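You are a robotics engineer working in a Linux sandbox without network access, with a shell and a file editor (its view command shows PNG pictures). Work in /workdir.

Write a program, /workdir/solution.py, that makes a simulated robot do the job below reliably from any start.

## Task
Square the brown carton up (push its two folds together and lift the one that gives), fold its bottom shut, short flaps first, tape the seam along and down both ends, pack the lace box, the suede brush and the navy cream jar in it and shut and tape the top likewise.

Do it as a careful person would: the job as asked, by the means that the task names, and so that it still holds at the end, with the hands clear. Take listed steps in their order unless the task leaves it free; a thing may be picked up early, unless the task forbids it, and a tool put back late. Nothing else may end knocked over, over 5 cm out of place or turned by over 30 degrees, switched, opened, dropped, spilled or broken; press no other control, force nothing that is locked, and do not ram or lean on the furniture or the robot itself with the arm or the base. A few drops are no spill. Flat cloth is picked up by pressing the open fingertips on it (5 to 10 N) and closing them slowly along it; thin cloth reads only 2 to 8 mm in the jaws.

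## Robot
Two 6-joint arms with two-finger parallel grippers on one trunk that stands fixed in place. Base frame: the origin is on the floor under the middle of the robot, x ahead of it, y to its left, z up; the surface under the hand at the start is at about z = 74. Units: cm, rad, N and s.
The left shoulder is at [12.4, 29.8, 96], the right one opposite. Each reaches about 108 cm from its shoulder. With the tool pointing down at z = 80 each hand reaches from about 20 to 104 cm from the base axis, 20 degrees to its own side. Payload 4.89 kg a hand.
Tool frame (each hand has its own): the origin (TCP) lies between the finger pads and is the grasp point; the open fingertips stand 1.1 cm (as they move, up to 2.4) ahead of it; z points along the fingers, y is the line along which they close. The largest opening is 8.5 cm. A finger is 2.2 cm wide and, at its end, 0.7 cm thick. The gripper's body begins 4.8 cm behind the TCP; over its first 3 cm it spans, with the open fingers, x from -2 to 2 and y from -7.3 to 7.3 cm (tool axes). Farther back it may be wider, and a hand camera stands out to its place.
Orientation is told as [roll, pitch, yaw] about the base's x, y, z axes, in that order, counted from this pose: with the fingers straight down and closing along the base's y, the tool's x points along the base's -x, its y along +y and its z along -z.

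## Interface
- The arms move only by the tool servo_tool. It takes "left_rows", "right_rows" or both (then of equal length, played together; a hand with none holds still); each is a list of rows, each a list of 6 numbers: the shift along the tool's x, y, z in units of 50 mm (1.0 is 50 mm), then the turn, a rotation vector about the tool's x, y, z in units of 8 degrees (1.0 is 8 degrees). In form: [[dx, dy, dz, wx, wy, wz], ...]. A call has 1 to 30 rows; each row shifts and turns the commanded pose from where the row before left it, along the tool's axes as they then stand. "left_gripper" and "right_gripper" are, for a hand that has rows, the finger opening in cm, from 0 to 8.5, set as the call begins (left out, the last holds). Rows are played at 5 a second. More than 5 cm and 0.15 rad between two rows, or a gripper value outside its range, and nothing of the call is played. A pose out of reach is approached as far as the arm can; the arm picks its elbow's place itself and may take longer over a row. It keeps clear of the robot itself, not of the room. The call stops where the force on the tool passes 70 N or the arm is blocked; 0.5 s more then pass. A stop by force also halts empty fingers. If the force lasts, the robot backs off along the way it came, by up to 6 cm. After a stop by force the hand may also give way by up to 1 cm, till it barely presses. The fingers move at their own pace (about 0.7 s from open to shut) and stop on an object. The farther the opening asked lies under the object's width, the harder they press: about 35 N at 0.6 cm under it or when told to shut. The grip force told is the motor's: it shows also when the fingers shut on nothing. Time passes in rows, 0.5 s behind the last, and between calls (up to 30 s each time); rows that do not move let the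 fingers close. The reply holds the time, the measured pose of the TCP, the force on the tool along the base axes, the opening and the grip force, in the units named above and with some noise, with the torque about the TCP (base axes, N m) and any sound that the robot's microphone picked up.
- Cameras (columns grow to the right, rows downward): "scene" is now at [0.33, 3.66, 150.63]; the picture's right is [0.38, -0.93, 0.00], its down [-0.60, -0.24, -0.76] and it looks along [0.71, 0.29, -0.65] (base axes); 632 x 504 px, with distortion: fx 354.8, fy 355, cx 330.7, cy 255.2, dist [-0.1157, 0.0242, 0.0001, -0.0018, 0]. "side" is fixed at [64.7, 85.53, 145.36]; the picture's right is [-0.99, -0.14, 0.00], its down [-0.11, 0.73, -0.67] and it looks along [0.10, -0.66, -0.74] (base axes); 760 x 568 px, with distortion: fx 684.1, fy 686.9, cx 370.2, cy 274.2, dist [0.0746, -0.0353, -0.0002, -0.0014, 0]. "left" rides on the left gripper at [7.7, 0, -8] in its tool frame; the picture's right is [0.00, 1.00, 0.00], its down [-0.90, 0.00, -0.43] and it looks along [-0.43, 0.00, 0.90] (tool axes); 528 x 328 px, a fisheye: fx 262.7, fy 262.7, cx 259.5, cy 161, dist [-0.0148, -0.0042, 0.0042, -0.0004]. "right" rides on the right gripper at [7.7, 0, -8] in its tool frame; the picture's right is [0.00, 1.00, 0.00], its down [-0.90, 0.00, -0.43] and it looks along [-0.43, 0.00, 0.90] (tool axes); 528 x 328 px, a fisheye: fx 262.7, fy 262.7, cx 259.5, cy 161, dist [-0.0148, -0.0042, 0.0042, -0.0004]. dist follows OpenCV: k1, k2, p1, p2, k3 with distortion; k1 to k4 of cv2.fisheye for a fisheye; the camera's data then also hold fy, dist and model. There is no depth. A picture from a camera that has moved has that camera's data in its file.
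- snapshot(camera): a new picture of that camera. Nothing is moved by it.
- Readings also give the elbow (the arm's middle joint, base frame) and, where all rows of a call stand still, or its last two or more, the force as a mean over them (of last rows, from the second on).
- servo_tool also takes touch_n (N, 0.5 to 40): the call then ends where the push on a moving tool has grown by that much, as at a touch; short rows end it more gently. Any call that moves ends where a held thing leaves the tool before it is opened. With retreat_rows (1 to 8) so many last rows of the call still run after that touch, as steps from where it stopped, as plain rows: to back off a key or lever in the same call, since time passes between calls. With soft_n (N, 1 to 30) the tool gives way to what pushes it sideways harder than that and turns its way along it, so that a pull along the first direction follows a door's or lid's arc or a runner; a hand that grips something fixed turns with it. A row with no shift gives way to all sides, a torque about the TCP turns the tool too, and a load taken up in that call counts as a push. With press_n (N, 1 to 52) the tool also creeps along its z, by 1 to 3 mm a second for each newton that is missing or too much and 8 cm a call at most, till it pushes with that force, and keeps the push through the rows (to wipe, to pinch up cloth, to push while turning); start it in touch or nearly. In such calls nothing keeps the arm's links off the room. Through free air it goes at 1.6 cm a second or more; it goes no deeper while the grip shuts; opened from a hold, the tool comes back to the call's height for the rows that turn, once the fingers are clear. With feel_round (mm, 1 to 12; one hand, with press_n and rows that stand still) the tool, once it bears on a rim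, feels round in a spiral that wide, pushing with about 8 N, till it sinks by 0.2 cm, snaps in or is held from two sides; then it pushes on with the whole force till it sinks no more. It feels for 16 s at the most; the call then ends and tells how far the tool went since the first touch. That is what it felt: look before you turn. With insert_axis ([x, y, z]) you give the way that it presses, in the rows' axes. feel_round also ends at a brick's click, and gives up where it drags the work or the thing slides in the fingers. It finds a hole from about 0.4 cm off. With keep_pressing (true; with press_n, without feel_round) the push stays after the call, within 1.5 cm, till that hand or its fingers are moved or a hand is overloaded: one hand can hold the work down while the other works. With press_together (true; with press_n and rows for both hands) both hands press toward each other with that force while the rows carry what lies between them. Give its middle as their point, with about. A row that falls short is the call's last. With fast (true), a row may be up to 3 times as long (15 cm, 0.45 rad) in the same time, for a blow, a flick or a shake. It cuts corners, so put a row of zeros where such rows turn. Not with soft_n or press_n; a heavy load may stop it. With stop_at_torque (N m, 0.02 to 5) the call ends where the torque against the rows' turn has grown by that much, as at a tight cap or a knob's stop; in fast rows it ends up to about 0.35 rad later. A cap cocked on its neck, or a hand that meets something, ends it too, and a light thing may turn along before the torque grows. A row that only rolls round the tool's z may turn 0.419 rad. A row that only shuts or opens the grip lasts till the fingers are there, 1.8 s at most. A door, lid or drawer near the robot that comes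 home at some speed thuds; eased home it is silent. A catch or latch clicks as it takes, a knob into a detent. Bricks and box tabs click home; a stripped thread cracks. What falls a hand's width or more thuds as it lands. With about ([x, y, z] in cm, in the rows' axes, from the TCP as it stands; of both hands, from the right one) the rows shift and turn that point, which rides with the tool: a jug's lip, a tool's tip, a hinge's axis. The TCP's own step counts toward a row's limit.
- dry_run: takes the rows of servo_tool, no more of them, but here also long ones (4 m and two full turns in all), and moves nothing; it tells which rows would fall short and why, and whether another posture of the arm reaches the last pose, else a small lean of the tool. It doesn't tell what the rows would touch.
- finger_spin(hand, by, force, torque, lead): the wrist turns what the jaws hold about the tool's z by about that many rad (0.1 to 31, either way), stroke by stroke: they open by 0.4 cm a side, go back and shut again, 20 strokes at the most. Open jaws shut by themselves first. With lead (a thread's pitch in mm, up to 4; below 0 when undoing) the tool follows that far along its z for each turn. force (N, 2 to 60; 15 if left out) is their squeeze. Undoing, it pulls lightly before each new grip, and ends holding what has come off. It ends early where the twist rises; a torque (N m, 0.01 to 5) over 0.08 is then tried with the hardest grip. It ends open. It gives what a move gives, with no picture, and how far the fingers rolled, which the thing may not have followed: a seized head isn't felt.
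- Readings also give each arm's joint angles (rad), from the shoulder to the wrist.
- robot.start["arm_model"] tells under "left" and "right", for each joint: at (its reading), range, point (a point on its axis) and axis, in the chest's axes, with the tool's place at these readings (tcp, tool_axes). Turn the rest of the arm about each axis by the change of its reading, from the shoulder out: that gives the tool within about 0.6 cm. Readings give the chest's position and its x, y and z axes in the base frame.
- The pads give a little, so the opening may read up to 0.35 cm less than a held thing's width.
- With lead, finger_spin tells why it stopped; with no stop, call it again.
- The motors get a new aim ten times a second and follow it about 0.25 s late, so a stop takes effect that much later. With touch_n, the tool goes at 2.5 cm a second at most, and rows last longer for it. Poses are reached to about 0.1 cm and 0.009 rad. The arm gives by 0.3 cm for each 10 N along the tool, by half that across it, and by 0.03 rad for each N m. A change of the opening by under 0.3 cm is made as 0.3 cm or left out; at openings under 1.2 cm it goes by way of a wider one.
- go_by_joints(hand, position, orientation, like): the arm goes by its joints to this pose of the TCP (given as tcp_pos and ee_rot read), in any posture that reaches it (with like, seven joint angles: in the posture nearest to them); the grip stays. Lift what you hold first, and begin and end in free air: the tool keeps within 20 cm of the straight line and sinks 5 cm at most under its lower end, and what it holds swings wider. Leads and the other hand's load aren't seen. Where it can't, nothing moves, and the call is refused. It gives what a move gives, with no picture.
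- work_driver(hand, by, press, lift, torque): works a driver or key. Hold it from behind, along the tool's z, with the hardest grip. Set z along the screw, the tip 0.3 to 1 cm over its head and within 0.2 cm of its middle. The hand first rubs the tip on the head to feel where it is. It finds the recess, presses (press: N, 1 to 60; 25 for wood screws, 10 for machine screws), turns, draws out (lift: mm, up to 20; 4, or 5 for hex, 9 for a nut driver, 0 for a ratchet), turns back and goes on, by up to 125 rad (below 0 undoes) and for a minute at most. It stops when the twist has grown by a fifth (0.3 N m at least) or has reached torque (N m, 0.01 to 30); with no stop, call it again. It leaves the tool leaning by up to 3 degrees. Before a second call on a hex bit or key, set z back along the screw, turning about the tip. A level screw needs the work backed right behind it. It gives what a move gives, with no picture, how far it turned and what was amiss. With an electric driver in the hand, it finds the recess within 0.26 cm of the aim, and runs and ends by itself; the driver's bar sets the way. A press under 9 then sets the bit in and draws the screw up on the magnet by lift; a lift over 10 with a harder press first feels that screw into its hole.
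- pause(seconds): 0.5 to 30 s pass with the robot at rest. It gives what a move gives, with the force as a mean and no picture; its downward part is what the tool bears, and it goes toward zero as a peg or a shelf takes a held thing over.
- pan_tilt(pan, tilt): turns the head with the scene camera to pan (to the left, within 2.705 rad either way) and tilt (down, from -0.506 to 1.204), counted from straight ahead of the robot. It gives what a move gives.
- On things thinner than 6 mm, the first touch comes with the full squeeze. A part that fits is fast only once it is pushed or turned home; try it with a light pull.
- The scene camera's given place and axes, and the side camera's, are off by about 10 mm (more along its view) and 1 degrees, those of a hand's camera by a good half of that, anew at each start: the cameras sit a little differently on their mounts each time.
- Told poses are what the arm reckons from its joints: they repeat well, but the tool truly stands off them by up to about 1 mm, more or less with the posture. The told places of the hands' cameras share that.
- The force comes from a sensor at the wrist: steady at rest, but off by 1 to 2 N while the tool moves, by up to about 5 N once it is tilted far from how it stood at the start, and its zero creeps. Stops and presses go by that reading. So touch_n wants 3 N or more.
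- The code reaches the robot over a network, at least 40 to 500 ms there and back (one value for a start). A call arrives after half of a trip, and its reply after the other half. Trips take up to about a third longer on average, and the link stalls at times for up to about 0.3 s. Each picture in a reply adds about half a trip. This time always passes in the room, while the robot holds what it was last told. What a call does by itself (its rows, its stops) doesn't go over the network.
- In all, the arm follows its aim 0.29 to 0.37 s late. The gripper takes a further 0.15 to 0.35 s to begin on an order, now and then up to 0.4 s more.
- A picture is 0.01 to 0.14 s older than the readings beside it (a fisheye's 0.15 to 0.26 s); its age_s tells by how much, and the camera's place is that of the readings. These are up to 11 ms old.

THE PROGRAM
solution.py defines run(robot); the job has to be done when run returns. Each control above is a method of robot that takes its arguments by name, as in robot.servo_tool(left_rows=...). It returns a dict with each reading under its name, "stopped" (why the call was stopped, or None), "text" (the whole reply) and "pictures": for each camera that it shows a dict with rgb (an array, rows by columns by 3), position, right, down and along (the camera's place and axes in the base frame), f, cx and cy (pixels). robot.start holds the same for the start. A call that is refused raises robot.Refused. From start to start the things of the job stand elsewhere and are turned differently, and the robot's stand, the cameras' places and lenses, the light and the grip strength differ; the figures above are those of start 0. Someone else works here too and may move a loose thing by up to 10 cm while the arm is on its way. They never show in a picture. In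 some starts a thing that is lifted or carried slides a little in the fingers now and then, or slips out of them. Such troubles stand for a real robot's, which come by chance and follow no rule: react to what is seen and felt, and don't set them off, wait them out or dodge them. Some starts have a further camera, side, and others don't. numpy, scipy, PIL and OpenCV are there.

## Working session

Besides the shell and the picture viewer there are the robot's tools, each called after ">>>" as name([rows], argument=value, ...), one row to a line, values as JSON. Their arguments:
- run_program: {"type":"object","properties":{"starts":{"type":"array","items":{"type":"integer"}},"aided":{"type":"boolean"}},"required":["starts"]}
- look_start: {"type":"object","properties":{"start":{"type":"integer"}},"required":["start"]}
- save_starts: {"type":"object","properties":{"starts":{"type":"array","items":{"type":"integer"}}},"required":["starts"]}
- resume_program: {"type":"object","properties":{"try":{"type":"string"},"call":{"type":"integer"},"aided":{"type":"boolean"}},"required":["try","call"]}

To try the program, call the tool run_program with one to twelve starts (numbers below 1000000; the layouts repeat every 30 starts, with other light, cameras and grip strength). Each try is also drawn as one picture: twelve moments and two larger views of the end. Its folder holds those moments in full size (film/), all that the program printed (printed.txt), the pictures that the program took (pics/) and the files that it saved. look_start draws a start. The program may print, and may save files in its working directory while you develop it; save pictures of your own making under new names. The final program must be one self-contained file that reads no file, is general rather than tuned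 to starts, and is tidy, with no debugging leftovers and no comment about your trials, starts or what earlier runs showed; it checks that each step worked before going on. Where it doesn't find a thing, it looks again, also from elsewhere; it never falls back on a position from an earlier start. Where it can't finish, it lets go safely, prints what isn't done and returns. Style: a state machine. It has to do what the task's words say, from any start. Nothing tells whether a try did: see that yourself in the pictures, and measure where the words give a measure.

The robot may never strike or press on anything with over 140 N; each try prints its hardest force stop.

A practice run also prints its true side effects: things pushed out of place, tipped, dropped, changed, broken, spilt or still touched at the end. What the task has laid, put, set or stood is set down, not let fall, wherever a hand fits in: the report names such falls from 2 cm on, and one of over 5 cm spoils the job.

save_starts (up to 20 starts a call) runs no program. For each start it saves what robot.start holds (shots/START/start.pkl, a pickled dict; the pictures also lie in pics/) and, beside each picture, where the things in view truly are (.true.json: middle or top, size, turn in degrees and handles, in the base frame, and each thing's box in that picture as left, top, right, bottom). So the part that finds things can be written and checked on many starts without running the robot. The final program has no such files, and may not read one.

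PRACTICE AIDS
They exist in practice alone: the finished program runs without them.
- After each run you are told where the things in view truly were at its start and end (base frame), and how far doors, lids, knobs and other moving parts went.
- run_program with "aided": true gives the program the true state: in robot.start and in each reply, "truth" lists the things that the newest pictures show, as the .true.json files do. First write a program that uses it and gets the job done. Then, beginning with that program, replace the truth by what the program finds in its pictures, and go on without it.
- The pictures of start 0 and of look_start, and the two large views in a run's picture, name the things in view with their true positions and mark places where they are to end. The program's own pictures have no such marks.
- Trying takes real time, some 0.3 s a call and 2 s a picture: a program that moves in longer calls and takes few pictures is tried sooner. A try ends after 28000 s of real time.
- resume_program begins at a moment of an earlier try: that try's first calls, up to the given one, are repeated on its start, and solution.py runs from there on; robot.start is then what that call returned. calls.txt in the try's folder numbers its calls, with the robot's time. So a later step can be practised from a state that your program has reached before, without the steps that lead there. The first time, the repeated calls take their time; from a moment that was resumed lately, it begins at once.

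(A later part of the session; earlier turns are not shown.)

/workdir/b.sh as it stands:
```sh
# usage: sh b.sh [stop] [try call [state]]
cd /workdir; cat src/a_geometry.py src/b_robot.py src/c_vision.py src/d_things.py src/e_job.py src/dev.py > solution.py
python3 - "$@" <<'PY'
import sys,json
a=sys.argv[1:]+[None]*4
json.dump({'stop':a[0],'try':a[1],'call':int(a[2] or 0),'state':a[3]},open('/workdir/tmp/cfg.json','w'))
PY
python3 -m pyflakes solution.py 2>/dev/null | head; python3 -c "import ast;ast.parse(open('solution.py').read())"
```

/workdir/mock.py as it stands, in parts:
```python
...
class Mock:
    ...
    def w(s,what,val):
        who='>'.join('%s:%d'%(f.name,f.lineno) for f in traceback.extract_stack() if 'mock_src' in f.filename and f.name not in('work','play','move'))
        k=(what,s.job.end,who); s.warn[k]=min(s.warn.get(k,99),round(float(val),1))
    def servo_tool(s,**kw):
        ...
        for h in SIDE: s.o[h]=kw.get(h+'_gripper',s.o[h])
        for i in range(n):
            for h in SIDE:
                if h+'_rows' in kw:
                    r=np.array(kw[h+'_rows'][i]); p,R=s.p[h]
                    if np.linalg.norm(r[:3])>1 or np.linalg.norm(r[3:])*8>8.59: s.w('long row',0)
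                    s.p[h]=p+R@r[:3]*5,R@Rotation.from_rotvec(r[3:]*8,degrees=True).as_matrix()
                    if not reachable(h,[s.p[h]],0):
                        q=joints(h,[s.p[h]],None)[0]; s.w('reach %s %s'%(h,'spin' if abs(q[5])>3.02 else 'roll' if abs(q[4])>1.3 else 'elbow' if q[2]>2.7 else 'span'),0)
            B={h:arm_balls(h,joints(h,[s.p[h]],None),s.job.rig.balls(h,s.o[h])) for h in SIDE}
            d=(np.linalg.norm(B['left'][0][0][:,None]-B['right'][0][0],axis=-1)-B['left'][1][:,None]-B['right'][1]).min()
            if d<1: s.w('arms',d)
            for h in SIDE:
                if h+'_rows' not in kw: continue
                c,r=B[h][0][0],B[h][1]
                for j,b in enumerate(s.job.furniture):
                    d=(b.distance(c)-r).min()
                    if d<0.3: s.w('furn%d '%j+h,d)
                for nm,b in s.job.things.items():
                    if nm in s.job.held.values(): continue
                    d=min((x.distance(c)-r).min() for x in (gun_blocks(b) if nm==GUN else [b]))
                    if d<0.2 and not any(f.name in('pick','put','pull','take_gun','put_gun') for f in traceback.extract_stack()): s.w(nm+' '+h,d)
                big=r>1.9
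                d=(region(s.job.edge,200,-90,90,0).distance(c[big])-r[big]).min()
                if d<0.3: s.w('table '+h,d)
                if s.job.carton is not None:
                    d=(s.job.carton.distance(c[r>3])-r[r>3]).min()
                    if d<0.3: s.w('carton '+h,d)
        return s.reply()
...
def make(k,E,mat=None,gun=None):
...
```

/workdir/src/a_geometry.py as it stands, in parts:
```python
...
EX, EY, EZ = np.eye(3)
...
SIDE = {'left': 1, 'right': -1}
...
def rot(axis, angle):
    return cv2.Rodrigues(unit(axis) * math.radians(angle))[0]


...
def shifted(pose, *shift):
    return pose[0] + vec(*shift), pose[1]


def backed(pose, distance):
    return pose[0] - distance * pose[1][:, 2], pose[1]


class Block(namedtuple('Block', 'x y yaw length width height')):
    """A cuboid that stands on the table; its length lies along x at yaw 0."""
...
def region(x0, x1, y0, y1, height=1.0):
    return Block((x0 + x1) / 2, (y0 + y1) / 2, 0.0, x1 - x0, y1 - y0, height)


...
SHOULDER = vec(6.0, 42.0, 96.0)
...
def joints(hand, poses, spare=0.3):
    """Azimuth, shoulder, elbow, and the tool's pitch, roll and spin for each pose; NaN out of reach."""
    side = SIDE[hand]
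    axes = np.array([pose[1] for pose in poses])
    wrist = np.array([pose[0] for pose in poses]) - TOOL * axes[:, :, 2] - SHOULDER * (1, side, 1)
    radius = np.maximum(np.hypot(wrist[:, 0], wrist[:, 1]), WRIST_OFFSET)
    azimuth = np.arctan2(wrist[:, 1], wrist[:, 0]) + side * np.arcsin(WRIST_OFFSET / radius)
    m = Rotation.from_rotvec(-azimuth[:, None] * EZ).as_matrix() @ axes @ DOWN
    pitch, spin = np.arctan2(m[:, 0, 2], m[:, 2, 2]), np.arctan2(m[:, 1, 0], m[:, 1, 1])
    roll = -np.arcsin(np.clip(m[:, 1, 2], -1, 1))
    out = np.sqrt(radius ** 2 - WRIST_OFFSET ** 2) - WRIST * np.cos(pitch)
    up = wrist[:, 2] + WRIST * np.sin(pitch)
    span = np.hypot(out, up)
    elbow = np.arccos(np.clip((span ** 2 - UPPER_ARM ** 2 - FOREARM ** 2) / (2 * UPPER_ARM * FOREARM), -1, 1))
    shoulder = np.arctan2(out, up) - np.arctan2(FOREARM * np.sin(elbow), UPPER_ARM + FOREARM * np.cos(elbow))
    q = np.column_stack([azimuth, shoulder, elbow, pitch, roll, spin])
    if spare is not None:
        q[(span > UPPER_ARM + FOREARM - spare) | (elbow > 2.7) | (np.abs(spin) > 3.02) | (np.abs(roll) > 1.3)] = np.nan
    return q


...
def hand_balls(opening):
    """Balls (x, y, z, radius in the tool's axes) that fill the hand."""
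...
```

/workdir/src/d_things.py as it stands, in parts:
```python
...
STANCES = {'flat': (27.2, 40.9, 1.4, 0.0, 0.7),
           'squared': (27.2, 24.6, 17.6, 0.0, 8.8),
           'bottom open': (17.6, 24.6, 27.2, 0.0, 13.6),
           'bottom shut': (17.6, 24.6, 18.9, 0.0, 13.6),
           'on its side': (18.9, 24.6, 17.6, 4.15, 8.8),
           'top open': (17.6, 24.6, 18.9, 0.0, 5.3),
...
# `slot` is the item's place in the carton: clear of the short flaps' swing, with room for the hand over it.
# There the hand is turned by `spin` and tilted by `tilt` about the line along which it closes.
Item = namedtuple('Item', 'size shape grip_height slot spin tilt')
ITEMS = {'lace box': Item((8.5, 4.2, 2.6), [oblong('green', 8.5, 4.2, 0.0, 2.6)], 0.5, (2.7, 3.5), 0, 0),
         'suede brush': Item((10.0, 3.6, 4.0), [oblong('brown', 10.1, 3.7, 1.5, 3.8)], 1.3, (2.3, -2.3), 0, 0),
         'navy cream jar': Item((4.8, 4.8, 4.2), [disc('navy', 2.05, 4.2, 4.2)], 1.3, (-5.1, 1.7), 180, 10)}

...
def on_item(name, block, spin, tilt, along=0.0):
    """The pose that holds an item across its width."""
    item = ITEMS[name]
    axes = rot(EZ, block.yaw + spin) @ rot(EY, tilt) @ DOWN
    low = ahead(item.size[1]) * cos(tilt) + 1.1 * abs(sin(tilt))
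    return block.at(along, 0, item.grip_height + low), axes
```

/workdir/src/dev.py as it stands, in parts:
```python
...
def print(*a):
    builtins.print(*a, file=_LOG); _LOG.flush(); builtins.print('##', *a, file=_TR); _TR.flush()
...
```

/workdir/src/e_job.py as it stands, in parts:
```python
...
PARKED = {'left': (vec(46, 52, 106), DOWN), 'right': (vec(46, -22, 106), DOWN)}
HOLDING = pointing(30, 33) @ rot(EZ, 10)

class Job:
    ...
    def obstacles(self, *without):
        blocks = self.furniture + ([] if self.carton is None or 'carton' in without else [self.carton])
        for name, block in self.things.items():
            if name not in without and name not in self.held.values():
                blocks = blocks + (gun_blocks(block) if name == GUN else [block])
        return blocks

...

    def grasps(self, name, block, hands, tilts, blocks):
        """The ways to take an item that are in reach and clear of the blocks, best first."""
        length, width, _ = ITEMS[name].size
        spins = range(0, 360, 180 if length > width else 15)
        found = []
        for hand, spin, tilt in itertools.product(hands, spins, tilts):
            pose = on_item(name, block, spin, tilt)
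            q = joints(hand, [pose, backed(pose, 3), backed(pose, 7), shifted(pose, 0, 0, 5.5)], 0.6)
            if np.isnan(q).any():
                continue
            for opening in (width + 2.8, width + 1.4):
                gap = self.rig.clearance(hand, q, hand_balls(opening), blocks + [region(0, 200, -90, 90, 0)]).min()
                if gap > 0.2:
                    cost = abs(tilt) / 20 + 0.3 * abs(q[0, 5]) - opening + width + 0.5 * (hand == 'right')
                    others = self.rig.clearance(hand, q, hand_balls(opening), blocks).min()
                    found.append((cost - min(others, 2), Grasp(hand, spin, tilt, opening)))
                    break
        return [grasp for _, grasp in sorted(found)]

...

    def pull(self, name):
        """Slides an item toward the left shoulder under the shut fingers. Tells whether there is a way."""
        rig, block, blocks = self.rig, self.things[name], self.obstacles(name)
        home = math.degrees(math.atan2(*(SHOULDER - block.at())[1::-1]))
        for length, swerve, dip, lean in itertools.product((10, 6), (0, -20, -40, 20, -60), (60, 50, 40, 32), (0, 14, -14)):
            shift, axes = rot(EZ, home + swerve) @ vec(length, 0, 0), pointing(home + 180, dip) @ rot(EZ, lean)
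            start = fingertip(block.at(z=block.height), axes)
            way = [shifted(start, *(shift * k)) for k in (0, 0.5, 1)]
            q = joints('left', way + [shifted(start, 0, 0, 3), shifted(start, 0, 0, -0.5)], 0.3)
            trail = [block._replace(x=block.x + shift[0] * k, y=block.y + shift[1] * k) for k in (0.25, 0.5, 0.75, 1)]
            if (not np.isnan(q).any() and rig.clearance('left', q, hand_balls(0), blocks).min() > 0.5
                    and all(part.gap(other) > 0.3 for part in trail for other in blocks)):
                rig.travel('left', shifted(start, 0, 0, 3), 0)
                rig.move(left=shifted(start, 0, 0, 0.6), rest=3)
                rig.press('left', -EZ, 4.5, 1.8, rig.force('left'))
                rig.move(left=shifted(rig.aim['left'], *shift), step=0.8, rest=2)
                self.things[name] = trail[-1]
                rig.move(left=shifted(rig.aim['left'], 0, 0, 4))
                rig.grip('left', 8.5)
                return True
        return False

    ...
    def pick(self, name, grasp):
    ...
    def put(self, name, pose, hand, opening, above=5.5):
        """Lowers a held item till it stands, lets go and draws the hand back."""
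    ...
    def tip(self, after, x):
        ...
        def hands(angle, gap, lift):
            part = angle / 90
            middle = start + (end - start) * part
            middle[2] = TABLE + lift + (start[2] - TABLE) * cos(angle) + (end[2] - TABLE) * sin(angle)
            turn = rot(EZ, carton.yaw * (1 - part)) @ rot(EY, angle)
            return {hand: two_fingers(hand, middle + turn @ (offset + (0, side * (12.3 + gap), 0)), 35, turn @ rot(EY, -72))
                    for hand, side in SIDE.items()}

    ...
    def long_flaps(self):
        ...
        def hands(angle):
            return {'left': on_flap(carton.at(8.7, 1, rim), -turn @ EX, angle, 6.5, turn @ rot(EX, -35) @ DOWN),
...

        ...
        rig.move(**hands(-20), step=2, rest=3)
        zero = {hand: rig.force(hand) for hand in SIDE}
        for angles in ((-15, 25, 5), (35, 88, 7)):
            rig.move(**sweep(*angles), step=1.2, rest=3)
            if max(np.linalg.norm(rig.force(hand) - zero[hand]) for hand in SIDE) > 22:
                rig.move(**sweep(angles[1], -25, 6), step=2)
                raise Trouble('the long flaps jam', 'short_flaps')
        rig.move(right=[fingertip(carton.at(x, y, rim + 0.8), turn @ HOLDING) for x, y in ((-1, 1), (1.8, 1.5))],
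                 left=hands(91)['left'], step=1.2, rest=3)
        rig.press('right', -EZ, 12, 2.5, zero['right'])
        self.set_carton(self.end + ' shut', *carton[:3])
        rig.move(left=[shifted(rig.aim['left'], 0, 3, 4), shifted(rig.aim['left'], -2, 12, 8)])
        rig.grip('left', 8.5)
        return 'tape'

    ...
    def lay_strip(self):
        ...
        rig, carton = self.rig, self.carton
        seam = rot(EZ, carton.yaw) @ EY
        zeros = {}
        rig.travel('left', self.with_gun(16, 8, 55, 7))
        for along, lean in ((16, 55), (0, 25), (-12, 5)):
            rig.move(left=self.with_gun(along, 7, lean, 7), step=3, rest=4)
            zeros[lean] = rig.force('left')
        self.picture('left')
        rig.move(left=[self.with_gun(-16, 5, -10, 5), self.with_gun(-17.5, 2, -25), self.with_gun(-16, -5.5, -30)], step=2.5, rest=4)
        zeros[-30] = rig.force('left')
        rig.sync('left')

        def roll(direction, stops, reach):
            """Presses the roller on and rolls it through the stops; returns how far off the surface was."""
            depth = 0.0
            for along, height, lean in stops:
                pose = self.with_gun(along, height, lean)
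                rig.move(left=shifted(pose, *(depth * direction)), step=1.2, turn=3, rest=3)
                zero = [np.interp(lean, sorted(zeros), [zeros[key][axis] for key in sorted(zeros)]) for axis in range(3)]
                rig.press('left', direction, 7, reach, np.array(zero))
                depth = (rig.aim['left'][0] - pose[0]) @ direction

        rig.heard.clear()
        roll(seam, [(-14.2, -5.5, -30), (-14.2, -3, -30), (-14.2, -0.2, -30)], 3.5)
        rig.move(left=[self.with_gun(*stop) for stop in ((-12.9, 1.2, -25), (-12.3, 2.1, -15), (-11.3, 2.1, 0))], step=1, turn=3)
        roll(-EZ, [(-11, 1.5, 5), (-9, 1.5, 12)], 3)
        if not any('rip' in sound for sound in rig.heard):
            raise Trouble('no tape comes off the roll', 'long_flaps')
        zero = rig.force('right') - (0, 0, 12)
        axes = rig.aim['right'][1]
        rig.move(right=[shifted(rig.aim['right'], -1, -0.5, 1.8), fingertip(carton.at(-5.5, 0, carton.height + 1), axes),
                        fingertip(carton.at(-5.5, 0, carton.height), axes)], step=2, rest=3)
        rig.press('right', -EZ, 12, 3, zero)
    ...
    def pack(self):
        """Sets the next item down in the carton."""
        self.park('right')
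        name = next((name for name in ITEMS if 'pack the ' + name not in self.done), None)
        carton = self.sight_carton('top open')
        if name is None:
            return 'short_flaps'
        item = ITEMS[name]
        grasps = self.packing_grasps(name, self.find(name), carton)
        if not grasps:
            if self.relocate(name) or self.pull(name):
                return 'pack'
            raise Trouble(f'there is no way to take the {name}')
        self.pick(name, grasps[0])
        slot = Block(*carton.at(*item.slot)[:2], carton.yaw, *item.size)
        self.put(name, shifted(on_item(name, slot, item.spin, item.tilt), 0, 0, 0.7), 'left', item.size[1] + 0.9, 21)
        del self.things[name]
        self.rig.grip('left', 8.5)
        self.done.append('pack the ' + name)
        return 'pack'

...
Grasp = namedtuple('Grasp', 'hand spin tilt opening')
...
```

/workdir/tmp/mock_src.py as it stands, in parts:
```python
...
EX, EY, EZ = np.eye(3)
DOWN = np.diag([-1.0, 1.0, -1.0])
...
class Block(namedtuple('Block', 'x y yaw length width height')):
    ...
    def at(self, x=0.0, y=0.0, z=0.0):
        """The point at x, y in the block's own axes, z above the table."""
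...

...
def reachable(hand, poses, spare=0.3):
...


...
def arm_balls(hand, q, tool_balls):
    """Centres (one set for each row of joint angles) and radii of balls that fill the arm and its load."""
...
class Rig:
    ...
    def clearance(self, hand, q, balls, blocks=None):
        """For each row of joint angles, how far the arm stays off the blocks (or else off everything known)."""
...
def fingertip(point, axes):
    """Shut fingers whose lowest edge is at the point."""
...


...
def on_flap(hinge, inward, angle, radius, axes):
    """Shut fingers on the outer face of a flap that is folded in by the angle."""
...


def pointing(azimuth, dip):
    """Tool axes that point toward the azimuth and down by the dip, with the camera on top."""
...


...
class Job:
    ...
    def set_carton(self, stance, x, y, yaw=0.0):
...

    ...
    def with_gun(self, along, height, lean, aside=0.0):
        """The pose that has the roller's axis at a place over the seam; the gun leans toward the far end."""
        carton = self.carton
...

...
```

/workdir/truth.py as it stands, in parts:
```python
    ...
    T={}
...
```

```bash
cd /workdir; python3 - <<'EOF'
s=open('src/e_job.py').read()
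a=s.index("    def grasps(self"); b=s.index("    def pull(self")
s=s[:a]+'''    def grasps(self, name, block, hands, tilts, blocks, margin=0.0):
        """The ways to take or leave an item that are in reach and clear of the blocks, best first."""
        length, width, _ = ITEMS[name].size
        spins = range(0, 360, 180 if length > width else 15)
        found = []
        for hand, spin, tilt in itertools.product(hands, spins, tilts):
            pose = on_item(name, block, spin, tilt)
            q = joints(hand, [pose, backed(pose, 3), backed(pose, 7), shifted(pose, 0, 0, 5.5)], 0.5 + margin)
            if np.isnan(q).any():
                continue
            for opening in (width + 2.8, width + 1.4):
                balls = hand_balls(opening)
                gap = self.rig.clearance(hand, q, balls, blocks).min()
                if min(gap - margin / 2, self.rig.clearance(hand, q, balls, [region(0, 200, -90, 90, 0)]).min()) > 0.2:
                    cost = abs(tilt) / 20 + 0.3 * abs(q[0, 5]) - opening + 0.5 * (hand == 'right') - min(gap, 2)
                    found.append((cost, Grasp(hand, spin, tilt, opening)))
                    break
        return [grasp for _, grasp in sorted(found)]

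    def packing_grasps(self, name, block, carton, margin=0.0):
        earlier = list(ITEMS)[:list(ITEMS).index(name)]
        blocks = self.obstacles('carton', name, *earlier) + [carton._replace(length=19.5, width=26.5)]
        return self.grasps(name, block, ['left'], [ITEMS[name].tilt], blocks, margin)

    def well_placed(self, name, block, margin=0.0):
        """Whether an item is out of the way of the work on the carton and can be taken for packing."""
        (x, y), carton = self.station, self.carton
        zones = [region(x - 30, x + 11.5, y - 19.5, y + 25)]
        if self.stance == 'flat':
            zones += [region(x - 30, carton.x + 7.5, min(carton.y - 26.5, y - 22), y), carton]
            carton = Block(x, y, 0.0, *STANCES['top open'][:3])
        return all(block.gap(zone) > margin for zone in zones) and bool(self.packing_grasps(name, block, carton, margin))

    def relocate(self, name):
        """Carries an item to a free place beside or behind the carton. Tells whether there is a way."""
        block, blocks = self.things[name], self.obstacles(name)
        ways = {}
        for grasp in self.grasps(name, block, SIDE, range(-55, 36, 5), blocks):
            ways.setdefault((grasp.hand, grasp.tilt), grasp)
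        yaws = range(0, 180 if block.length > block.width else 1, 30)
        spots = [block._replace(x=self.edge + x, y=y, yaw=yaw) for x in np.arange(7, 37, 1.5) for y in range(-10, 50, 2)
                 for yaw in yaws if ways and math.dist((self.edge + x, y), SHOULDER[:2]) < 94]
        spots.sort(key=lambda spot: math.dist(spot[:2], block[:2]) + math.dist(spot[:2], SHOULDER[:2]))
        for spot in spots:
            if (all(spot.gap(other) > (3.2 if other.height < 5 else 2) for other in blocks)
                    and self.well_placed(name, spot, 0.8)):
                for grasp in ways.values():
                    for there in self.grasps(name, spot, [grasp.hand], [grasp.tilt], blocks):
                        self.pick(name, grasp)
                        self.put(name, on_item(name, spot, there.spin, there.tilt), there.hand, there.opening)
                        self.things[name] = spot
                        return True
        return False

'''+s[b:]
s=s.replace("0)), 35, turn @ rot(EY, -72))","0)), 32, turn @ rot(EY, -70))")
s=s.replace("""        self.put(name, shifted(on_item(name, slot, item.spin, item.tilt), 0, 0, 0.7), 'left', item.size[1] + 0.9, 21)""",
"""        poses = [shifted(on_item(name, slot, spin, item.tilt), 0, 0, 0.7) for spin in item.spins]
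        pose = poses[np.abs(joints('left', poses, None)[:, 5]).argmin()]
        self.put(name, pose, 'left', item.size[1] + 0.9, 21)""")
open('src/e_job.py','w').write(s)
s=open('src/d_things.py').read()
s=s.replace("slot spin tilt","slot spins tilt").replace("(2.7, 3.5), 0, 0)","(2.7, 3.5), [0], 0)").replace("(2.3, -2.3), 0, 0)","(2.3, -2.3), [0], 0)").replace("(-5.1, 1.7), 180, 10)","(-5.1, 1.7), [168, 192], 10)").replace("turned by `spin`","turned by one of `spins`")
open('src/d_things.py','w').write(s)
s=open('src/a_geometry.py').read()
s=s.replace("np.abs(roll) > 1.3)","np.abs(roll) > 1.37)")
open('src/a_geometry.py','w').write(s)
s=open('mock.py').read()
s=s.replace("abs(q[4])>1.3 ","abs(q[4])>1.37 ").replace("if d<0.3: s.w('table '+h,d)","if d<0.3 and not s.job.held[h]: s.w('table '+h,d)")
open('mock.py','w').write(s)
EOF
time python3 mock.py all square 2>&1 | cut -c1-330
```

```text
0 E 58.7 st [69.2 32. ] ali ali rel(jar)[85.2 14.   0. ][1s] rel(box)-[0s] pul(box)[90.  20.6 95. ][0s] calls 27 rows 261 2s
1 E 63.7 st [74.2 27.7] ali ali rel(jar)[70.7 -2.   0. ][1s] rel(box)-[0s] pul(box)[91.6  6.3 54. ][0s] rel(box)[88.7 10.  90. ][0s] calls 38 rows 325 3s
2 E 63.7 st [74.2 27.7] ali ali rel(jar)[70.7 -2.   0. ][1s] rel(brush)[82.7  0.   0. ][0s] rel(box)-[0s] pul(box)[ 90.9   4.9 -88. ][0s] rel(box)[88.7 10.  90. ][1s] calls 51 rows 461 3s
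3 E 63.7 st [74.2 27.7] ali ali rel(jar)[90.2 10.   0. ][1s] rel(box)[91.7 18.   0. ][1s] calls 32 rows 352 3s
4 E 63.7 st [74.2 27.7] ali ali rel(jar)[70.7 -2.   0. ][1s] rel(box)[90.2 12.  90. ][0s] calls 31 rows 290 2s
5 E 63.7 st [74.2 27.7] ali ali rel(jar)[70.7 -2.   0. ][1s] rel(box)[91.7 16.  30. ][1s] calls 32 rows 348 3s
6 E 58.7 st [69.2 32. ] ali ali rel(jar)[65.7 -2.   0. ][1s] rel(box)[ 89.7   8.  120. ][1s] calls 30 rows 299 3s
7 E 68.7 st [79.2 22.4] ali ali rel(jar)[96.7 18.   0. ][1s] rel(brush)[75.7 -6.  60. ][1s] rel(box)-[0s] pul(box)[  95.5    7.7 -177. ][0s] rel(box)[93.7 38.  90. ][2s] calls 50 rows 442 5s
8 E 63.7 st [74.2 27.7] ali ali rel(brush)[82.7  2.   0. ][0s] rel(box)[88.7 12.  90. ][1s] calls 30 rows 297 2s
9 E 68.7 st [79.2 22.4] ali ali rel(jar)[96.7 18.   0. ][1s] rel(brush)[75.7 -6.  60. ][1s] rel(box)[93.7 38.  90. ][2s] calls 43 rows 431 5s
      furn2 left bottom gather:905>relocate:872>put:944 0.2
      furn2 left bottom gather:905>relocate:872>put:947>let_go:937>grip:235 0.2
10 E 63.7 st [74.2 27.7] ali ali rel(jar)[70.7 -2.   0. ][1s] rel(box)[88.7 10.  90. ][1s] calls 30 rows 292 3s
11 E 58.7 st [69.2 32. ] ali ali rel(jar)[74.7  4.   0. ][1s] rel(box)-[0s] pul(box)[  90.7   12.  -124. ][1s] calls 28 rows 288 3s
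12 E 63.7 st [74.2 27.7] ali ali rel(jar)[90.2 12.   0. ][1s] rel(brush)[82.7  4.   0. ][1s] rel(box)[91.7 22.  30. ][2s] calls 45 rows 478 6s
13 E 58.7 st [69.2 32. ] ali ali rel(jar)[74.7  8.   0. ][1s] rel(box)[ 86.7  22.  150. ][1s] calls 30 rows 297 3s
14 E 58.7 st [69.2 32. ] ali ali rel(jar)[85.2 18.   0. ][1s] calls 19 rows 210 2s
15 E 58.7 st [69.2 32. ] ali ali rel(jar)[67.2  0.   0. ][1s] rel(box)[89.7 10.   0. ][0s] calls 31 rows 327 2s
16 E 63.7 st [74.2 27.7] ali ali rel(jar)[91.7 20.   0. ][1s] rel(box)[90.2 10.  90. ][1s] calls 30 rows 294 3s
17 E 58.7 st [69.2 32. ] ali ali rel(jar)[85.2 14.   0. ][1s] rel(box)[86.7 24.  30. ][1s] calls 30 rows 309 4s
      furn0 left bottom gather:905>relocate:871>pick:929 -1.5
      furn0 left bottom gather:905>relocate:872>put:943>travel:316 -0.7
18 E 63.7 st [74.2 27.7] ali ali rel(jar)[90.2 10.   0. ][1s] rel(brush)[79.7  0.  30. ][0s] rel(box)[91.7 18.   0. ][1s] calls 41 rows 397 4s
19 E 63.7 st [74.2 27.7] ali ali rel(jar)[70.7 -2.   0. ][1s] rel(box)[88.7 10.  90. ][1s] calls 31 rows 311 3s
20 E 63.7 st [74.2 27.7] ali ali rel(jar)[79.7  2.   0. ][1s] rel(brush)[70.7 -4.  90. ][1s] rel(box)[88.7  6.  90. ][0s] calls 41 rows 353 3s
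21 E 58.7 st [69.2 32. ] ali ali rel(jar)[85.2 12.   0. ][1s] rel(box)[86.7 22.  30. ][2s] calls 31 rows 346 4s
22 E 63.7 st [74.2 27.7] ali ali rel(jar)[88.7  4.   0. ][1s] rel(box)[78.2  0.  30. ][0s] rel(brush)-[0s] pul(brush)[93.4 11.9 84. ][0s] rel(brush)[91.7 14.   0. ][0s] calls 50 rows 450 4s
23 E 58.7 st [69.2 32. ] ali ali rel(jar)[74.7  4.   0. ][1s] rel(box)-[0s] pul(box)[ 92.9  16.2 -77. ][0s] calls 27 rows 261 2s
24 E 58.7 st [69.2 32. ] ali ali rel(jar)[65.7 -2.   0. ][1s] rel(box)[ 88.2   6.  120. ][1s] calls 30 rows 321 3s
      furn1 left bottom gather:905>relocate:871>pick:921 0.2
      furn1 left bottom gather:905>relocate:871>pick:925>grip:235 0.2
      furn0 left bottom gather:905>relocate:871>pick:929 -0.8
      furn1 left bottom gather:905>relocate:871>pick:929 0.2
      furn0 left bottom gather:905>relocate:872>put:943>travel:316 -0.2
25 E 63.7 st [74.2 27.7] ali ali rel(jar)[70.7 -2.   0. ][1s] rel(box)-[0s] pul(box)[90.7 10.1 73. ][0s] calls 27 rows 243 3s
26 E 58.7 st [69.2 32. ] ali ali rel(brush)[85.2  0.  90. ][0s] rel(box)-[0s] pul(box)[ 86.6  11.4 100. ][1s] calls 30 rows 339 2s
27 E 63.7 st [74.2 27.7] ali ali rel(jar)[90.2 10.   0. ][1s] rel(box)[91.7 18.   0. ][2s] calls 30 rows 315 4s
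28 E 58.7 st [69.2 32. ] ali ali rel(box)[ 86.7   8.  150. ][0s] calls 19 rows 212 1s
29 E 63.7 st [74.2 27.7] ali ali rel(brush)[85.7  4.  30. ][0s] rel(box)-[0s] pul(box)[ 93.7   6.1 100. ][1s] rel(box)-[0s] pul(box)[ 92.4  16.  100. ][0s] calls 38 rows 367 3s
real	1m36.172s
user	1m35.494s
sys	0m0.809s
```

```bash
cd /workdir; time python3 mock.py 3,7,13 2>&1 | cut -c1-330 | grep -v "carton .* \(square\|short_flaps\|long_flaps\|pack\)"
```

```text
3 E 63.7 st [74.2 27.7] ali ali rel(jar)[90.2 10.   0. ][1s] rel(box)[91.7 18.   0. ][2s] squ sta sho lon tap ins lay set pac pac pac pac sho lon tap ins fin calls 239 rows 2676 12s
      arms bottom long_flaps:1104 -0.5
      arms bottom long_flaps:1108 0.0
      arms bottom tape:1204>lay_strip:1164 -2.2
      arms bottom tape:1204>lay_strip:1179>roll:1173 -1.8
      arms bottom tape:1204>lay_strip:1181>roll:1173 0.7
      arms bottom tape:1204>lay_strip:1186 0.7
      arms top long_flaps:1104 -0.5
      arms top long_flaps:1108 0.0
      arms top tape:1204>lay_strip:1164 -4.5
      arms top tape:1204>lay_strip:1179>roll:1173 -4.1
      arms top tape:1204>lay_strip:1180 0.6
      arms top tape:1204>lay_strip:1181>roll:1173 0.7
      arms top tape:1204>lay_strip:1186 0.7
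7 E 68.7 st [79.2 22.4] ali ali rel(jar)[96.7 18.   0. ][1s] rel(brush)[75.7 -6.  60. ][1s] rel(box)-[0s] pul(box)[  95.5    7.7 -177. ][0s] rel(box)[93.7 38.  90. ][2s] squ sta sho lon tap ins lay set pac pac pac pac sho lon tap ins fin calls 255 rows 2675 15s
      arms bottom long_flaps:1104 -0.5
      arms bottom long_flaps:1108 0.0
      arms bottom tape:1204>lay_strip:1164 -1.4
      arms bottom tape:1204>lay_strip:1179>roll:1173 -1.7
      arms bottom tape:1204>lay_strip:1181>roll:1173 0.7
      arms bottom tape:1204>lay_strip:1186 0.7
      arms top long_flaps:1104 -0.5
      arms top long_flaps:1108 0.0
      arms top tape:1204>lay_strip:1164 -2.9
      arms top tape:1204>lay_strip:1179>roll:1173 -3.4
      arms top tape:1204>lay_strip:1181>roll:1173 0.7
      arms top tape:1204>lay_strip:1186 0.7
13 E 58.7 st [69.2 32. ] ali ali rel(jar)[74.7  8.   0. ][1s] rel(box)[ 86.7  22.  150. ][1s] squ sta sho lon tap ins lay set pac pac pac pac sho lon tap ins fin calls 234 rows 2548 11s
      arms bottom long_flaps:1104 -0.5
      arms bottom long_flaps:1108 0.0
      arms bottom tape:1204>lay_strip:1164 -2.8
      arms bottom tape:1204>lay_strip:1179>roll:1173 -2.4
      arms bottom tape:1204>lay_strip:1181>roll:1173 0.7
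      arms bottom tape:1204>lay_strip:1186 0.7
      arms top long_flaps:1104 -0.5
      arms top long_flaps:1108 0.0
      arms top tape:1204>lay_strip:1164 -5.3
      arms top tape:1204>lay_strip:1179>roll:1173 -4.7
      arms top tape:1204>lay_strip:1180 0.5
      arms top tape:1204>lay_strip:1181>roll:1173 0.7
      arms top tape:1204>lay_strip:1186 0.7
real	0m38.212s
user	0m37.644s
sys	0m0.712s
```

```bash
cd /workdir; cat old/e7.py | head -70; grep -n "def aim" -A4 old/*.py | head; cat old/e5.py | tail -30
```

```text
def run(robot):
    b = Bot(robot); b.cmd['right']=up(b.cmd['right'],0,0,-0.7)
    c=A(75.3,28.2,92.9); u=rot(EZ,9)@EY; v=np.cross(u,EZ)
    P=lambda s,z,x=0: c+u*s+EZ*z+v*x
    def gp(s,z,be,fs=0,fz=0):
        f=u*fs+EZ*fz; g=-EZ*math.cos(math.radians(be))-u*math.sin(math.radians(be))
        return gunpose(P(s,z)+0.04*f+0.12*(f-g*(f@g)),be,u)
    def go(*pts,step=1,**kw):
        b.move(left=[gp(*p) for p in pts],step=step,turn=3,hold=3,**kw); r=roller(b)-c; F=b.force('left')
        print(pts[-1],'roller %.2f %.2f'%(r@u,r[2]),'F %.1f %.1f %.1f'%(F@u,F[2],F@v),'T',b.last['left_torque'],'RF',b.force('right'),*extra(b.last))
    go((-13.5,-5.5,-30,5,0)); go((-13.5,0,-30,5,0))
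    go((-13.2,1.2,-25,2,0),(-12.4,2.0,-15),(-11.3,2.0,0),(-11,1.1,5,0,-6))
    Hd=b.cmd['right'][1]
    b.move(right=[up(b.cmd['right'],-1,-0.5,1.8),rod(P(0,1,-5.5),Hd,-1),rod(P(0,-0.8,-5.5),Hd,-1)],step=2)
    go((-4,1.1,25,0,-6),(11.3,1.1,55,0,-6),step=1.5)
    go((12.2,1.1,55,0,-2),(13.2,0.9,55),(13.7,0.1,55),(13.7,-0.6,55))
    for fs in (0,-3,-6): go((13.4,-0.6,55,fs,0))
    go((13.4,-5.5,55,-6,0)); ang(b,'side')
    for be in (48,42,36,30,24): go((13.4,-5.5,be,-5,0))
    ang(b,'side')
    go((15,-5.5,26)); go((18,-5.5,26)); go((24,-3,26)); go((30,25,26),step=3);ang(b,'side')
    tr(b,'tape','inside')
old/st.py:80:def aim(az,el,cam_up=True):
old/st.py-81-    """Tool pointing at azimuth az, el below the horizon, fingers side by side level."""
old/st.py-82-    return rot(EZ,az)@rot(EY,el-90)@rot(EZ,180 if cam_up else 0)@DOWN
old/st.py-83-def up(P,*d): return (P[0]+A(*d),P[1])
old/st.py-84-def rod(point,R,corner=0):
def run(robot):
    b = Bot(robot)
    c=A(74.6,27.6); rim=92.7
    short_flaps(b,c,rim)
    long_flaps(b,c,rim)
```

```bash
cd /workdir; sed -n 84,140p old/st.py; cat old/e6.py | head -60
```

```text
def rod(point,R,corner=0):
    """Closed fingertips' edge (corner -1, 0, 1 along the tool's x) at point."""
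    return (np.asarray(point)-R@A(1.1*corner,0,2.4),R)
HOLD=aim(30,33)@rot(EZ,10)
def long_flaps(b,c,rim):
    RL_=rot(EX,-35)@DOWN
    def at(phi):
        return dict(left=tip_on_flap(A(c[0]+8.7,c[1]+8.5,rim),-EX,phi,6.5,RL_,0),right=tip_on_flap(A(c[0]-8.7,c[1]+1,rim),EX,phi,6.5,HOLD,0))
    b.move(left=up(b.cmd['left'],-3,10,0),right=up(b.cmd['right'],-15,-8,0),grip={'left':0,'right':0})
    jmove(b,'right',up(at(-20)['right'],-3,-3,2),A(.7,1.1,.9,2.9,1.7,-2.9))
    b.move(left=[up(at(-15)['left'],0,12,2),at(-15)['left']],right=at(-15)['right']); b.show('pre')
    for a0,a1 in((0,20),(28,45),(54,85),(88,92)):
        b.move(**{h:[at(p)[h] for p in np.linspace(a0,a1,5)] for h in SIDE},step=1.5,hold=2); one(b,a1,'both'); ang(b,'side')
        if b.last['stopped']: return
    b.move(right=[rod(A(c[0]-1,c[1]+2,rim+0.8),HOLD,-1),rod(A(c[0]+1.8,c[1]+3.5,rim+0.8),HOLD,-1)],step=1.5,hold=2); one(b,'over','both')
    for dz in (0.2,-0.2,-0.6):
        b.move(right=rod(A(c[0]+1.8,c[1]+3.5,rim+dz),HOLD,-1),step=1,hold=3); one(b,dz,'both'); ang(b,'side')
    b.move(left=[up(b.cmd['left'],0,3,4),up(b.cmd['left'],-5,15,12)]); one(b,'gone','both'); ang(b,'side','scene')

TAU=45; GX=-8.5
RL=A(14.15-GX,-3.25,0)
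GT=rot(EY,-TAU)@DOWN@rot(EZ,180)
def gunpose(P,beta,u=EY):
    g=-EZ*math.cos(math.radians(beta))-u*math.sin(math.radians(beta)); n=np.cross(EZ,u)
    Gf=np.column_stack([g,np.cross(n,g),n])
    return (np.asarray(P)-Gf@RL, Gf@GT)
def roller(b):
    p,R=b.pose('left'); return p+R@GT.T@RL
def take_gun(b,c,yaw):
    G=rot(EZ,yaw); hp=c+G@A(GX,-1.8,0); R=G@GT
    jmove(b,'left',(hp+A(0,3,22),R),A(-.3,.5,1.8,3,1.7,2.7),grip={'left':6})
    b.move(left=[(hp+A(0,0,8),R),(hp,R)],step=2)
    b.grip(left=0); one(b,'gun')
    b.move(left=[(hp+A(0,0,5),R),(hp+A(-3,5,36),R)],step=3); one(b,'lift')
def put_gun(b,c,yaw):
    G=rot(EZ,yaw); hp=c+G@A(GX,-1.8,0); R=G@GT
    jmove(b,'left',(hp+A(-3,5,30),R),A(-.3,.5,1.8,3,1.7,2.7))
    b.move(left=[(hp+A(0,0,8),R),(hp+A(0,0,1.5),R)],step=3)
    b.move(left=(hp+A(0,0,0.1),R),step=0.5,hold=2); one(b,'gun down')
    b.grip(left=6); b.move(left=[(hp-R[:,2]*4+A(0,0,3),R),(hp+A(-8,0,22),R)],step=3)
def run(robot):
    b = Bot(robot)
    take_gun(b,A(83.9,57.3,76.9),14)
    c=A(75.3,28.2,92.9); u=rot(EZ,9)@EY; v=np.cross(u,EZ)
    P=lambda s,z,x=0: c+u*s+EZ*z+v*x
    jmove(b,'left',gunpose(P(12,6,7),25,u),A(.1,.5,1.5,2.8,1.57,0)); b.show('pre'); b.snap('side')
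    b.move(left=[gunpose(P(-14,5,7),0,u),gunpose(P(-17,3,0),-20,u),gunpose(P(-15,-5.5,0),-30,u)],step=3,hold=2); b.show('wall'); b.snap('side'); b.snap('scene'); b.snap('right')
```

```bash
cd /workdir; cat > tmp/t2.py <<'EOF'
import sys; sys.argv=['x']
exec(open('/workdir/mock.py').read().split("if __name__")[0])
np.set_printoptions(precision=1)
for E,y in ((58.7,32),(63.7,27.7),(68.7,22.4)):
  m,job=make(3,E)
  for st in ('bottom shut','top shut'):
    job.set_carton(st,E+10.5,y); c=job.carton
    for az,dip in ((30,33),(15,25),(10,20),(20,20)):
      H=pointing(az,dip)@rot(EZ,10)
      R=fingertip(c.at(1.8,1.5,c.height),H); qr=joints('right',[R],None)
      out=[]
      for lean in (-30,-20):
        L=job.with_gun(-14,-5.5,lean); ql=joints('left',[L],None)
        a,ra=arm_balls('left',ql,hand_balls(2.2)); b,rb=arm_balls('right',qr,hand_balls(0))
        d=np.linalg.norm(a[0][:,None]-b[0],axis=-1)-ra[:,None]-rb; i,j=np.unravel_index(d.argmin(),d.shape)
        out.append('%.1f L%d%s R%d%s'%(d.min(),i,a[0][i],j,b[0][j]))
      print(E,st,az,dip,reachable('right',[R]),qr[0],*out)
print(len(hand_balls(0)),L)
EOF
python3 tmp/t2.py
```

```text
58.7 bottom shut 30 33 True [ 0.8  1.1  0.9 -1.  -0.2  2.8] -1.6 L37[ 45.1  -0.  114.8] R32[ 42.6  -5.9 110. ] 0.7 L25[ 57.4   6.9 108.4] R34[ 52.7   4.  103.3]
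58.7 bottom shut 15 25 True [ 0.9  1.2  0.8 -1.1 -0.5  2.7] 0.2 L37[ 45.1  -0.  114.8] R32[ 41.1  -1.5 106. ] 4.4 L37[ 45.1   5.2 117.6] R32[ 41.1  -1.5 106. ]
58.7 bottom shut 10 20 True [ 0.9  1.3  0.7 -1.1 -0.7  2.7] 2.8 L37[ 45.1  -0.  114.8] R32[ 40.7   0.4 103.2] 6.2 L37[ 45.1   5.2 117.6] R32[ 40.7   0.4 103.2]
58.7 bottom shut 20 20 True [ 0.8  1.2  0.9 -1.2 -0.5  2.8] 1.3 L37[ 45.1  -0.  114.8] R32[ 41.5  -2.4 104.8] 5.7 L37[ 45.1   5.2 117.6] R32[ 41.5  -2.4 104.8]
58.7 top shut 30 33 True [ 0.8  1.2  0.9 -1.  -0.2  2.8] -3.8 L37[ 45.1  -0.  106.5] R32[ 43.5  -5.  104. ] -0.1 L25[ 57.4   6.9 100.1] R34[53.   4.3 95.8]
58.7 top shut 15 25 True [ 0.9  1.3  0.8 -1.1 -0.5  2.7] -2.0 L37[ 45.1  -0.  106.5] R32[41.7 -0.8 99.7] 2.2 L37[ 45.1   5.2 109.3] R32[41.7 -0.8 99.7]
58.7 top shut 10 20 True [ 0.9  1.4  0.7 -1.1 -0.7  2.7] 1.1 L37[ 45.1  -0.  106.5] R32[41.2  1.1 96.6] 4.3 L37[ 45.1   5.2 109.3] R32[41.2  1.1 96.6]
58.7 top shut 20 20 True [ 0.8  1.3  0.8 -1.2 -0.5  2.8] -0.7 L37[ 45.1  -0.  106.5] R32[42.2 -1.6 98.3] 3.7 L37[ 45.1   5.2 109.3] R32[42.2 -1.6 98.3]
63.7 bottom shut 30 33 True [ 0.7  1.1  1.  -1.  -0.1  2.9] -1.4 L37[ 50.1  -4.2 114.9] R33[ 50.8  -4.7 106.7] 1.0 L35[ 56.8  12.7 117.7] R24[ 56.   17.4 109.3]
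63.7 bottom shut 15 25 True [ 0.8  1.2  0.9 -1.1 -0.5  2.7] 0.9 L37[ 50.1  -4.2 114.9] R32[ 44.   -4.9 106.3] 4.6 L37[ 50.1   1.1 117.7] R32[ 44.   -4.9 106.3]
63.7 bottom shut 10 20 True [ 0.8  1.2  0.8 -1.1 -0.6  2.7] 3.4 L37[ 50.1  -4.2 114.9] R32[ 43.7  -2.9 103.7] 6.3 L37[ 50.1   1.1 117.7] R32[ 43.7  -2.9 103.7]
63.7 bottom shut 20 20 True [ 0.8  1.2  0.9 -1.2 -0.4  2.8] 1.8 L37[ 50.1  -4.2 114.9] R32[ 44.4  -5.8 105.1] 5.8 L37[ 50.1   1.1 117.7] R32[ 44.4  -5.8 105.1]
63.7 top shut 30 33 True [ 0.7  1.2  1.  -1.  -0.1  2.9] -3.5 L37[ 50.1  -4.2 106.6] R32[ 46.3  -8.4 104.1] 0.9 L25[ 62.4   2.6 100.1] R34[56.5  0.1 95.8]
63.7 top shut 15 25 True [ 0.8  1.3  0.8 -1.1 -0.5  2.7] -1.2 L37[ 50.1  -4.2 106.6] R32[ 44.8  -4.1 100.1] 2.4 L37[ 50.1   1.1 109.4] R32[ 44.8  -4.1 100.1]
63.7 top shut 10 20 True [ 0.8  1.4  0.7 -1.1 -0.6  2.7] 1.6 L37[ 50.1  -4.2 106.6] R32[44.3 -2.3 97.2] 4.3 L37[ 50.1   1.1 109.4] R32[44.3 -2.3 97.2]
63.7 top shut 20 20 True [ 0.8  1.3  0.9 -1.2 -0.4  2.8] -0.2 L37[ 50.1  -4.2 106.6] R32[45.3 -5.  98.6] 3.7 L37[ 50.1   1.1 109.4] R32[45.3 -5.  98.6]
68.7 bottom shut 30 33 True [ 0.6  1.   1.  -1.  -0.1  2.9] -1.3 L37[ 55.1  -9.3 115. ] R33[ 53.8  -9.2 106.8] 1.1 L35[ 62.2   7.4 117.8] R24[ 61.   12.1 109.3]
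68.7 bottom shut 15 25 True [ 0.7  1.1  0.9 -1.1 -0.4  2.8] 2.1 L37[ 55.1  -9.3 115. ] R32[ 46.8  -8.9 106.8] 5.1 L37[ 55.2  -4.  117.8] R32[ 46.8  -8.9 106.8]
68.7 bottom shut 10 20 True [ 0.7  1.2  0.8 -1.2 -0.5  2.8] 4.2 L37[ 55.1  -9.3 115. ] R32[ 46.6  -7.  104.3] 6.6 L37[ 55.2  -4.  117.8] R32[ 46.6  -7.  104.3]
68.7 bottom shut 20 20 True [ 0.7  1.1  1.  -1.2 -0.3  2.9] 2.7 L37[ 55.1  -9.3 115. ] R32[ 47.3  -9.9 105.5] 6.2 L37[ 55.2  -4.  117.8] R32[ 47.3  -9.9 105.5]
68.7 top shut 30 33 True [ 0.6  1.2  1.  -1.  -0.1  2.9] -2.9 L37[ 55.1  -9.3 106.7] R33[ 54.5  -8.7 100.1] 1.0 L37[ 55.2  -4.  109.5] R33[ 54.5  -8.7 100.1]
68.7 top shut 15 25 True [ 0.7  1.3  0.9 -1.1 -0.4  2.8] 0.1 L37[ 55.1  -9.3 106.7] R32[ 47.7  -8.2 100.5] 2.8 L37[ 55.2  -4.  109.5] R32[ 47.7  -8.2 100.5]
68.7 top shut 10 20 True [ 0.7  1.3  0.8 -1.2 -0.5  2.8] 2.5 L37[ 55.1  -9.3 106.7] R32[47.4 -6.3 97.8] 4.6 L37[ 55.2  -4.  109.5] R32[47.4 -6.3 97.8]
68.7 top shut 20 20 True [ 0.7  1.3  0.9 -1.2 -0.3  2.9] 0.7 L37[ 55.1  -9.3 106.7] R32[48.2 -9.2 99.1] 4.0 L37[ 55.2  -4.  109.5] R32[48.2 -9.2 99.1]
28 (array([79.2, -2.4, 99.3]), array([[-0.7, -0. ,  0.7],
       [ 0.2,  0.9,  0.2],
       [-0.7,  0.3, -0.7]]))
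```

```bash
cd /workdir; cat > tmp/t2.py <<'EOF'
import sys; sys.argv=['x']
exec(open('/workdir/mock.py').read().split("if __name__")[0])
np.set_printoptions(precision=1)
def gap(L,R,o=0):
    a,ra=arm_balls('left',joints('left',[L],None),hand_balls(o)); b,rb=arm_balls('right',joints('right',[R],None),hand_balls(0))
    return (np.linalg.norm(a[0][:,None]-b[0],axis=-1)-ra[:,None]-rb).min()
for E,y in ((58.7,32),(63.7,27.7),(68.7,22.4)):
  m,job=make(3,E)
  for st in ('bottom shut','top shut'):
    job.set_carton(st,E+10.5,y); c=job.carton
    for az,dip in ((22,27),(20,25)):
      H=pointing(az,dip)@rot(EZ,10)
      R=fingertip(c.at(1.8,1.5,c.height),H); R2=fingertip(c.at(-5.5,0,c.height),H)
      out=[gap(job.with_gun(-14,-5.5,-20),R,2.2),gap(job.with_gun(-17.5,2,-18),R,2.2)]+[gap(job.with_gun(a,1,l),R2,2.2) for a,l in ((-9,12),(-4,25),(1,35),(11,55))]
      fl=[]
      for spin in (0,-45,-90):
        L=on_flap(c.at(8.7,1,c.height),-EX,90,6.5,rot(EX,-35)@rot(EZ,spin)@DOWN)
        fl.append(min(gap(L,R),gap(L,on_flap(c.at(-8.7,1,c.height),EX,88,6.5,H))))
      print(E,st,az,dip,reachable('right',[R,R2,on_flap(c.at(-8.7,1,c.height),EX,-20,6.5,H)],2),np.array(out),np.array(fl))
EOF
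python3 tmp/t2.py
```

```text
58.7 bottom shut 22 27 True [ 3.1  9.8  8.4  8.8 14.2 25.7] [-0.7 -0.5 -0.5]
58.7 bottom shut 20 25 True [ 4.1 10.6  8.6  9.  14.3 25.6] [-0.7 -0.5 -0.5]
58.7 top shut 22 27 True [ 1.9  7.8  8.4  8.8 14.2 25.7] [-0.7 -0.5 -0.5]
58.7 top shut 20 25 True [ 2.3  8.5  8.6  9.  14.3 25.6] [-0.7 -0.5 -0.5]
63.7 bottom shut 22 27 True [ 4.  10.3  8.4  8.8 14.2 25.7] [-0.7 -0.5 -0.5]
63.7 bottom shut 20 25 True [ 4.7 10.9  8.6  9.  14.3 25.6] [-0.7 -0.5 -0.5]
63.7 top shut 22 27 True [ 2.   7.9  8.4  8.8 14.2 25.7] [-0.7 -0.5 -0.5]
63.7 top shut 20 25 True [ 2.4  8.6  8.6  9.  14.3 25.6] [-0.7 -0.5 -0.5]
68.7 bottom shut 22 27 True [ 4.3 10.6  8.4  8.8 14.2 25.7] [-0.7 -0.5 -0.5]
68.7 bottom shut 20 25 True [ 5.  11.2  8.6  9.  14.3 25.6] [-0.7 -0.5 -0.5]
68.7 top shut 22 27 True [ 2.4  8.1  8.4  8.8 14.2 25.7] [-0.7 -0.5 -0.5]
68.7 top shut 20 25 True [ 2.8  8.8  8.6  9.  14.3 25.6] [-0.7 -0.5 -0.5]
```

```bash
cd /workdir; python3 - <<'EOF'
s=open('src/e_job.py').read()
s=s.replace("HOLDING = pointing(30, 33)","HOLDING = pointing(22, 27)")
s=s.replace("left=hands(91)['left'], step=1.2, rest=3)","left=shifted(hands(90)['left'], *(4 * turn @ EY)), step=1.2, rest=3)")
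s=s.replace("""[self.with_gun(-16, 5, -10, 5), self.with_gun(-17.5, 2, -25), self.with_gun(-16, -5.5, -30)]""","""[self.with_gun(-16, 5, -8, 5), self.with_gun(-17.5, 2, -18), self.with_gun(-16, -5.5, -20)]""")
s=s.replace("zeros[-30]","zeros[-20]").replace("[(-14.2, -5.5, -30), (-14.2, -3, -30), (-14.2, -0.2, -30)]","[(-14.2, height, -20) for height in (-5.5, -3, -0.2)]").replace("((-12.9, 1.2, -25), (-12.3, 2.1, -15)","((-12.9, 1.2, -18), (-12.3, 2.1, -12)")
open('src/e_job.py','w').write(s)
EOF
python3 mock.py 3 2>&1 | cut -c1-330 | grep -v "carton .* \(square\|short_flaps\|long_flaps\|pack\)"; sh b.sh
```

```text
3 E 63.7 st [74.2 27.7] ali ali rel(jar)[90.2 10.   0. ][2s] rel(box)[91.7 18.   0. ][2s] squ sta sho lon tap ins lay set pac pac pac pac sho lon tap ins fin calls 238 rows 2661 14s
      arms top tape:1204>lay_strip:1164 0.8
```

>>> run_program(starts=[3], aided=true)

```text
start 3: the program ran to its end; ended at 0 s after 0 calls; force stops 0; side effects: none; picture: runs/024_start3/film.png
truly, at the start (base frame, cm): brown carton middle [82.3, 36.0, 74.2], turned -90.0 degrees; lace box middle [94.8, -1.2, 75.4], turned 107.0 degrees; brown carton inside top [77.9, 36.0, 82.8], turned -90.0 degrees; suede brush middle [83.3, 1.3, 76.0], turned -2.0 degrees; navy cream jar middle [70.8, -0.4, 76.1], turned 89.0 degrees; brown carton left bottom flap middle [73.3, 39.5, 74.9], turned to 0.0 degrees (shut 90.0, open 0.0); brown carton front bottom flap middle [72.9, 36.0, 74.2], turned to 0.0 degrees (shut 90.0, open 0.0); brown carton left wall middle [82.3, 39.5, 74.9], turned to 2.0 degrees (shut 90.0, open 0.0); brown carton back bottom flap middle [72.9, 19.0, 75.2], turned to 0.0 degrees (shut 90.0, open 0.0); brown carton right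 bottom flap middle [73.3, 15.5, 74.5], turned to -0.0 degrees (shut 90.0, open 0.0); red tape gun middle [87.2, 57.4, 76.9], turned 10.0 degrees; brown carton left top flap middle [91.3, 39.5, 74.9], turned to 0.0 degrees (shut 90.0, open 0.0); brown carton back wall middle [82.3, 19.0, 75.2], turned to 178.0 degrees (shut 90.0, open 0.0)
truly, at the end (base frame, cm): brown carton middle [82.3, 36.0, 74.2], turned -90.0 degrees; lace box middle [94.8, -1.2, 75.4], turned 107.0 degrees; brown carton inside top [77.9, 36.0, 82.8], turned -90.0 degrees; suede brush middle [83.3, 1.3, 76.0], turned -2.0 degrees; navy cream jar middle [70.8, -0.4, 76.1], turned 89.0 degrees; brown carton left bottom flap middle [73.3, 39.5, 74.9], turned to 0.0 degrees (shut 90.0, open 0.0); brown carton front bottom flap middle [72.9, 36.0, 74.2], turned to 0.0 degrees (shut 90.0, open 0.0); brown carton left wall middle [82.3, 39.5, 74.9], turned to 2.0 degrees (shut 90.0, open 0.0); brown carton back bottom flap middle [72.9, 19.0, 75.2], turned to 0.0 degrees (shut 90.0, open 0.0); brown carton right bottom flap middle [73.3, 15.5, 74.5], turned to -0.0 degrees (shut 90.0, open 0.0); red tape gun middle [87.2, 57.4, 76.9], turned 10.0 degrees; brown carton left top flap middle [91.3, 39.5, 74.9], turned to 0.0 degrees (shut 90.0, open 0.0); brown carton back wall middle [82.3, 19.0, 75.2], turned to 178.0 degrees (shut 90.0, open 0.0)
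truly, parts that move: brown carton left bottom flap turns from 90 (shut) to 0 (open) degrees: 0 at the start, 0 to 0 on the way, 0 at the end; brown carton front bottom flap turns from 90 (shut) to 0 (open) degrees: 0 at the start, 0 to 0 on the way, 0 at the end; brown carton left wall turns from 90 (shut) to 0 (open) degrees: 2 at the start, 2 to 2 on the way, 2 at the end; brown carton back bottom flap turns from 90 (shut) to 0 (open) degrees: 0 at the start, 0 to 0 on the way, 0 at the end; brown carton right bottom flap turns from 90 (shut) to 0 (open) degrees: -0 at the start, -0 to -0 on the way, -0 at the end; brown carton left top flap turns from 90 (shut) to 0 (open) degrees: 0 at the start, 0 to 0 on the way, 0 at the end; brown carton back wall turns from 90 (shut) to 0 (open) degrees: 178 at the start, 178 to 178 on the way, 178 at the end
```

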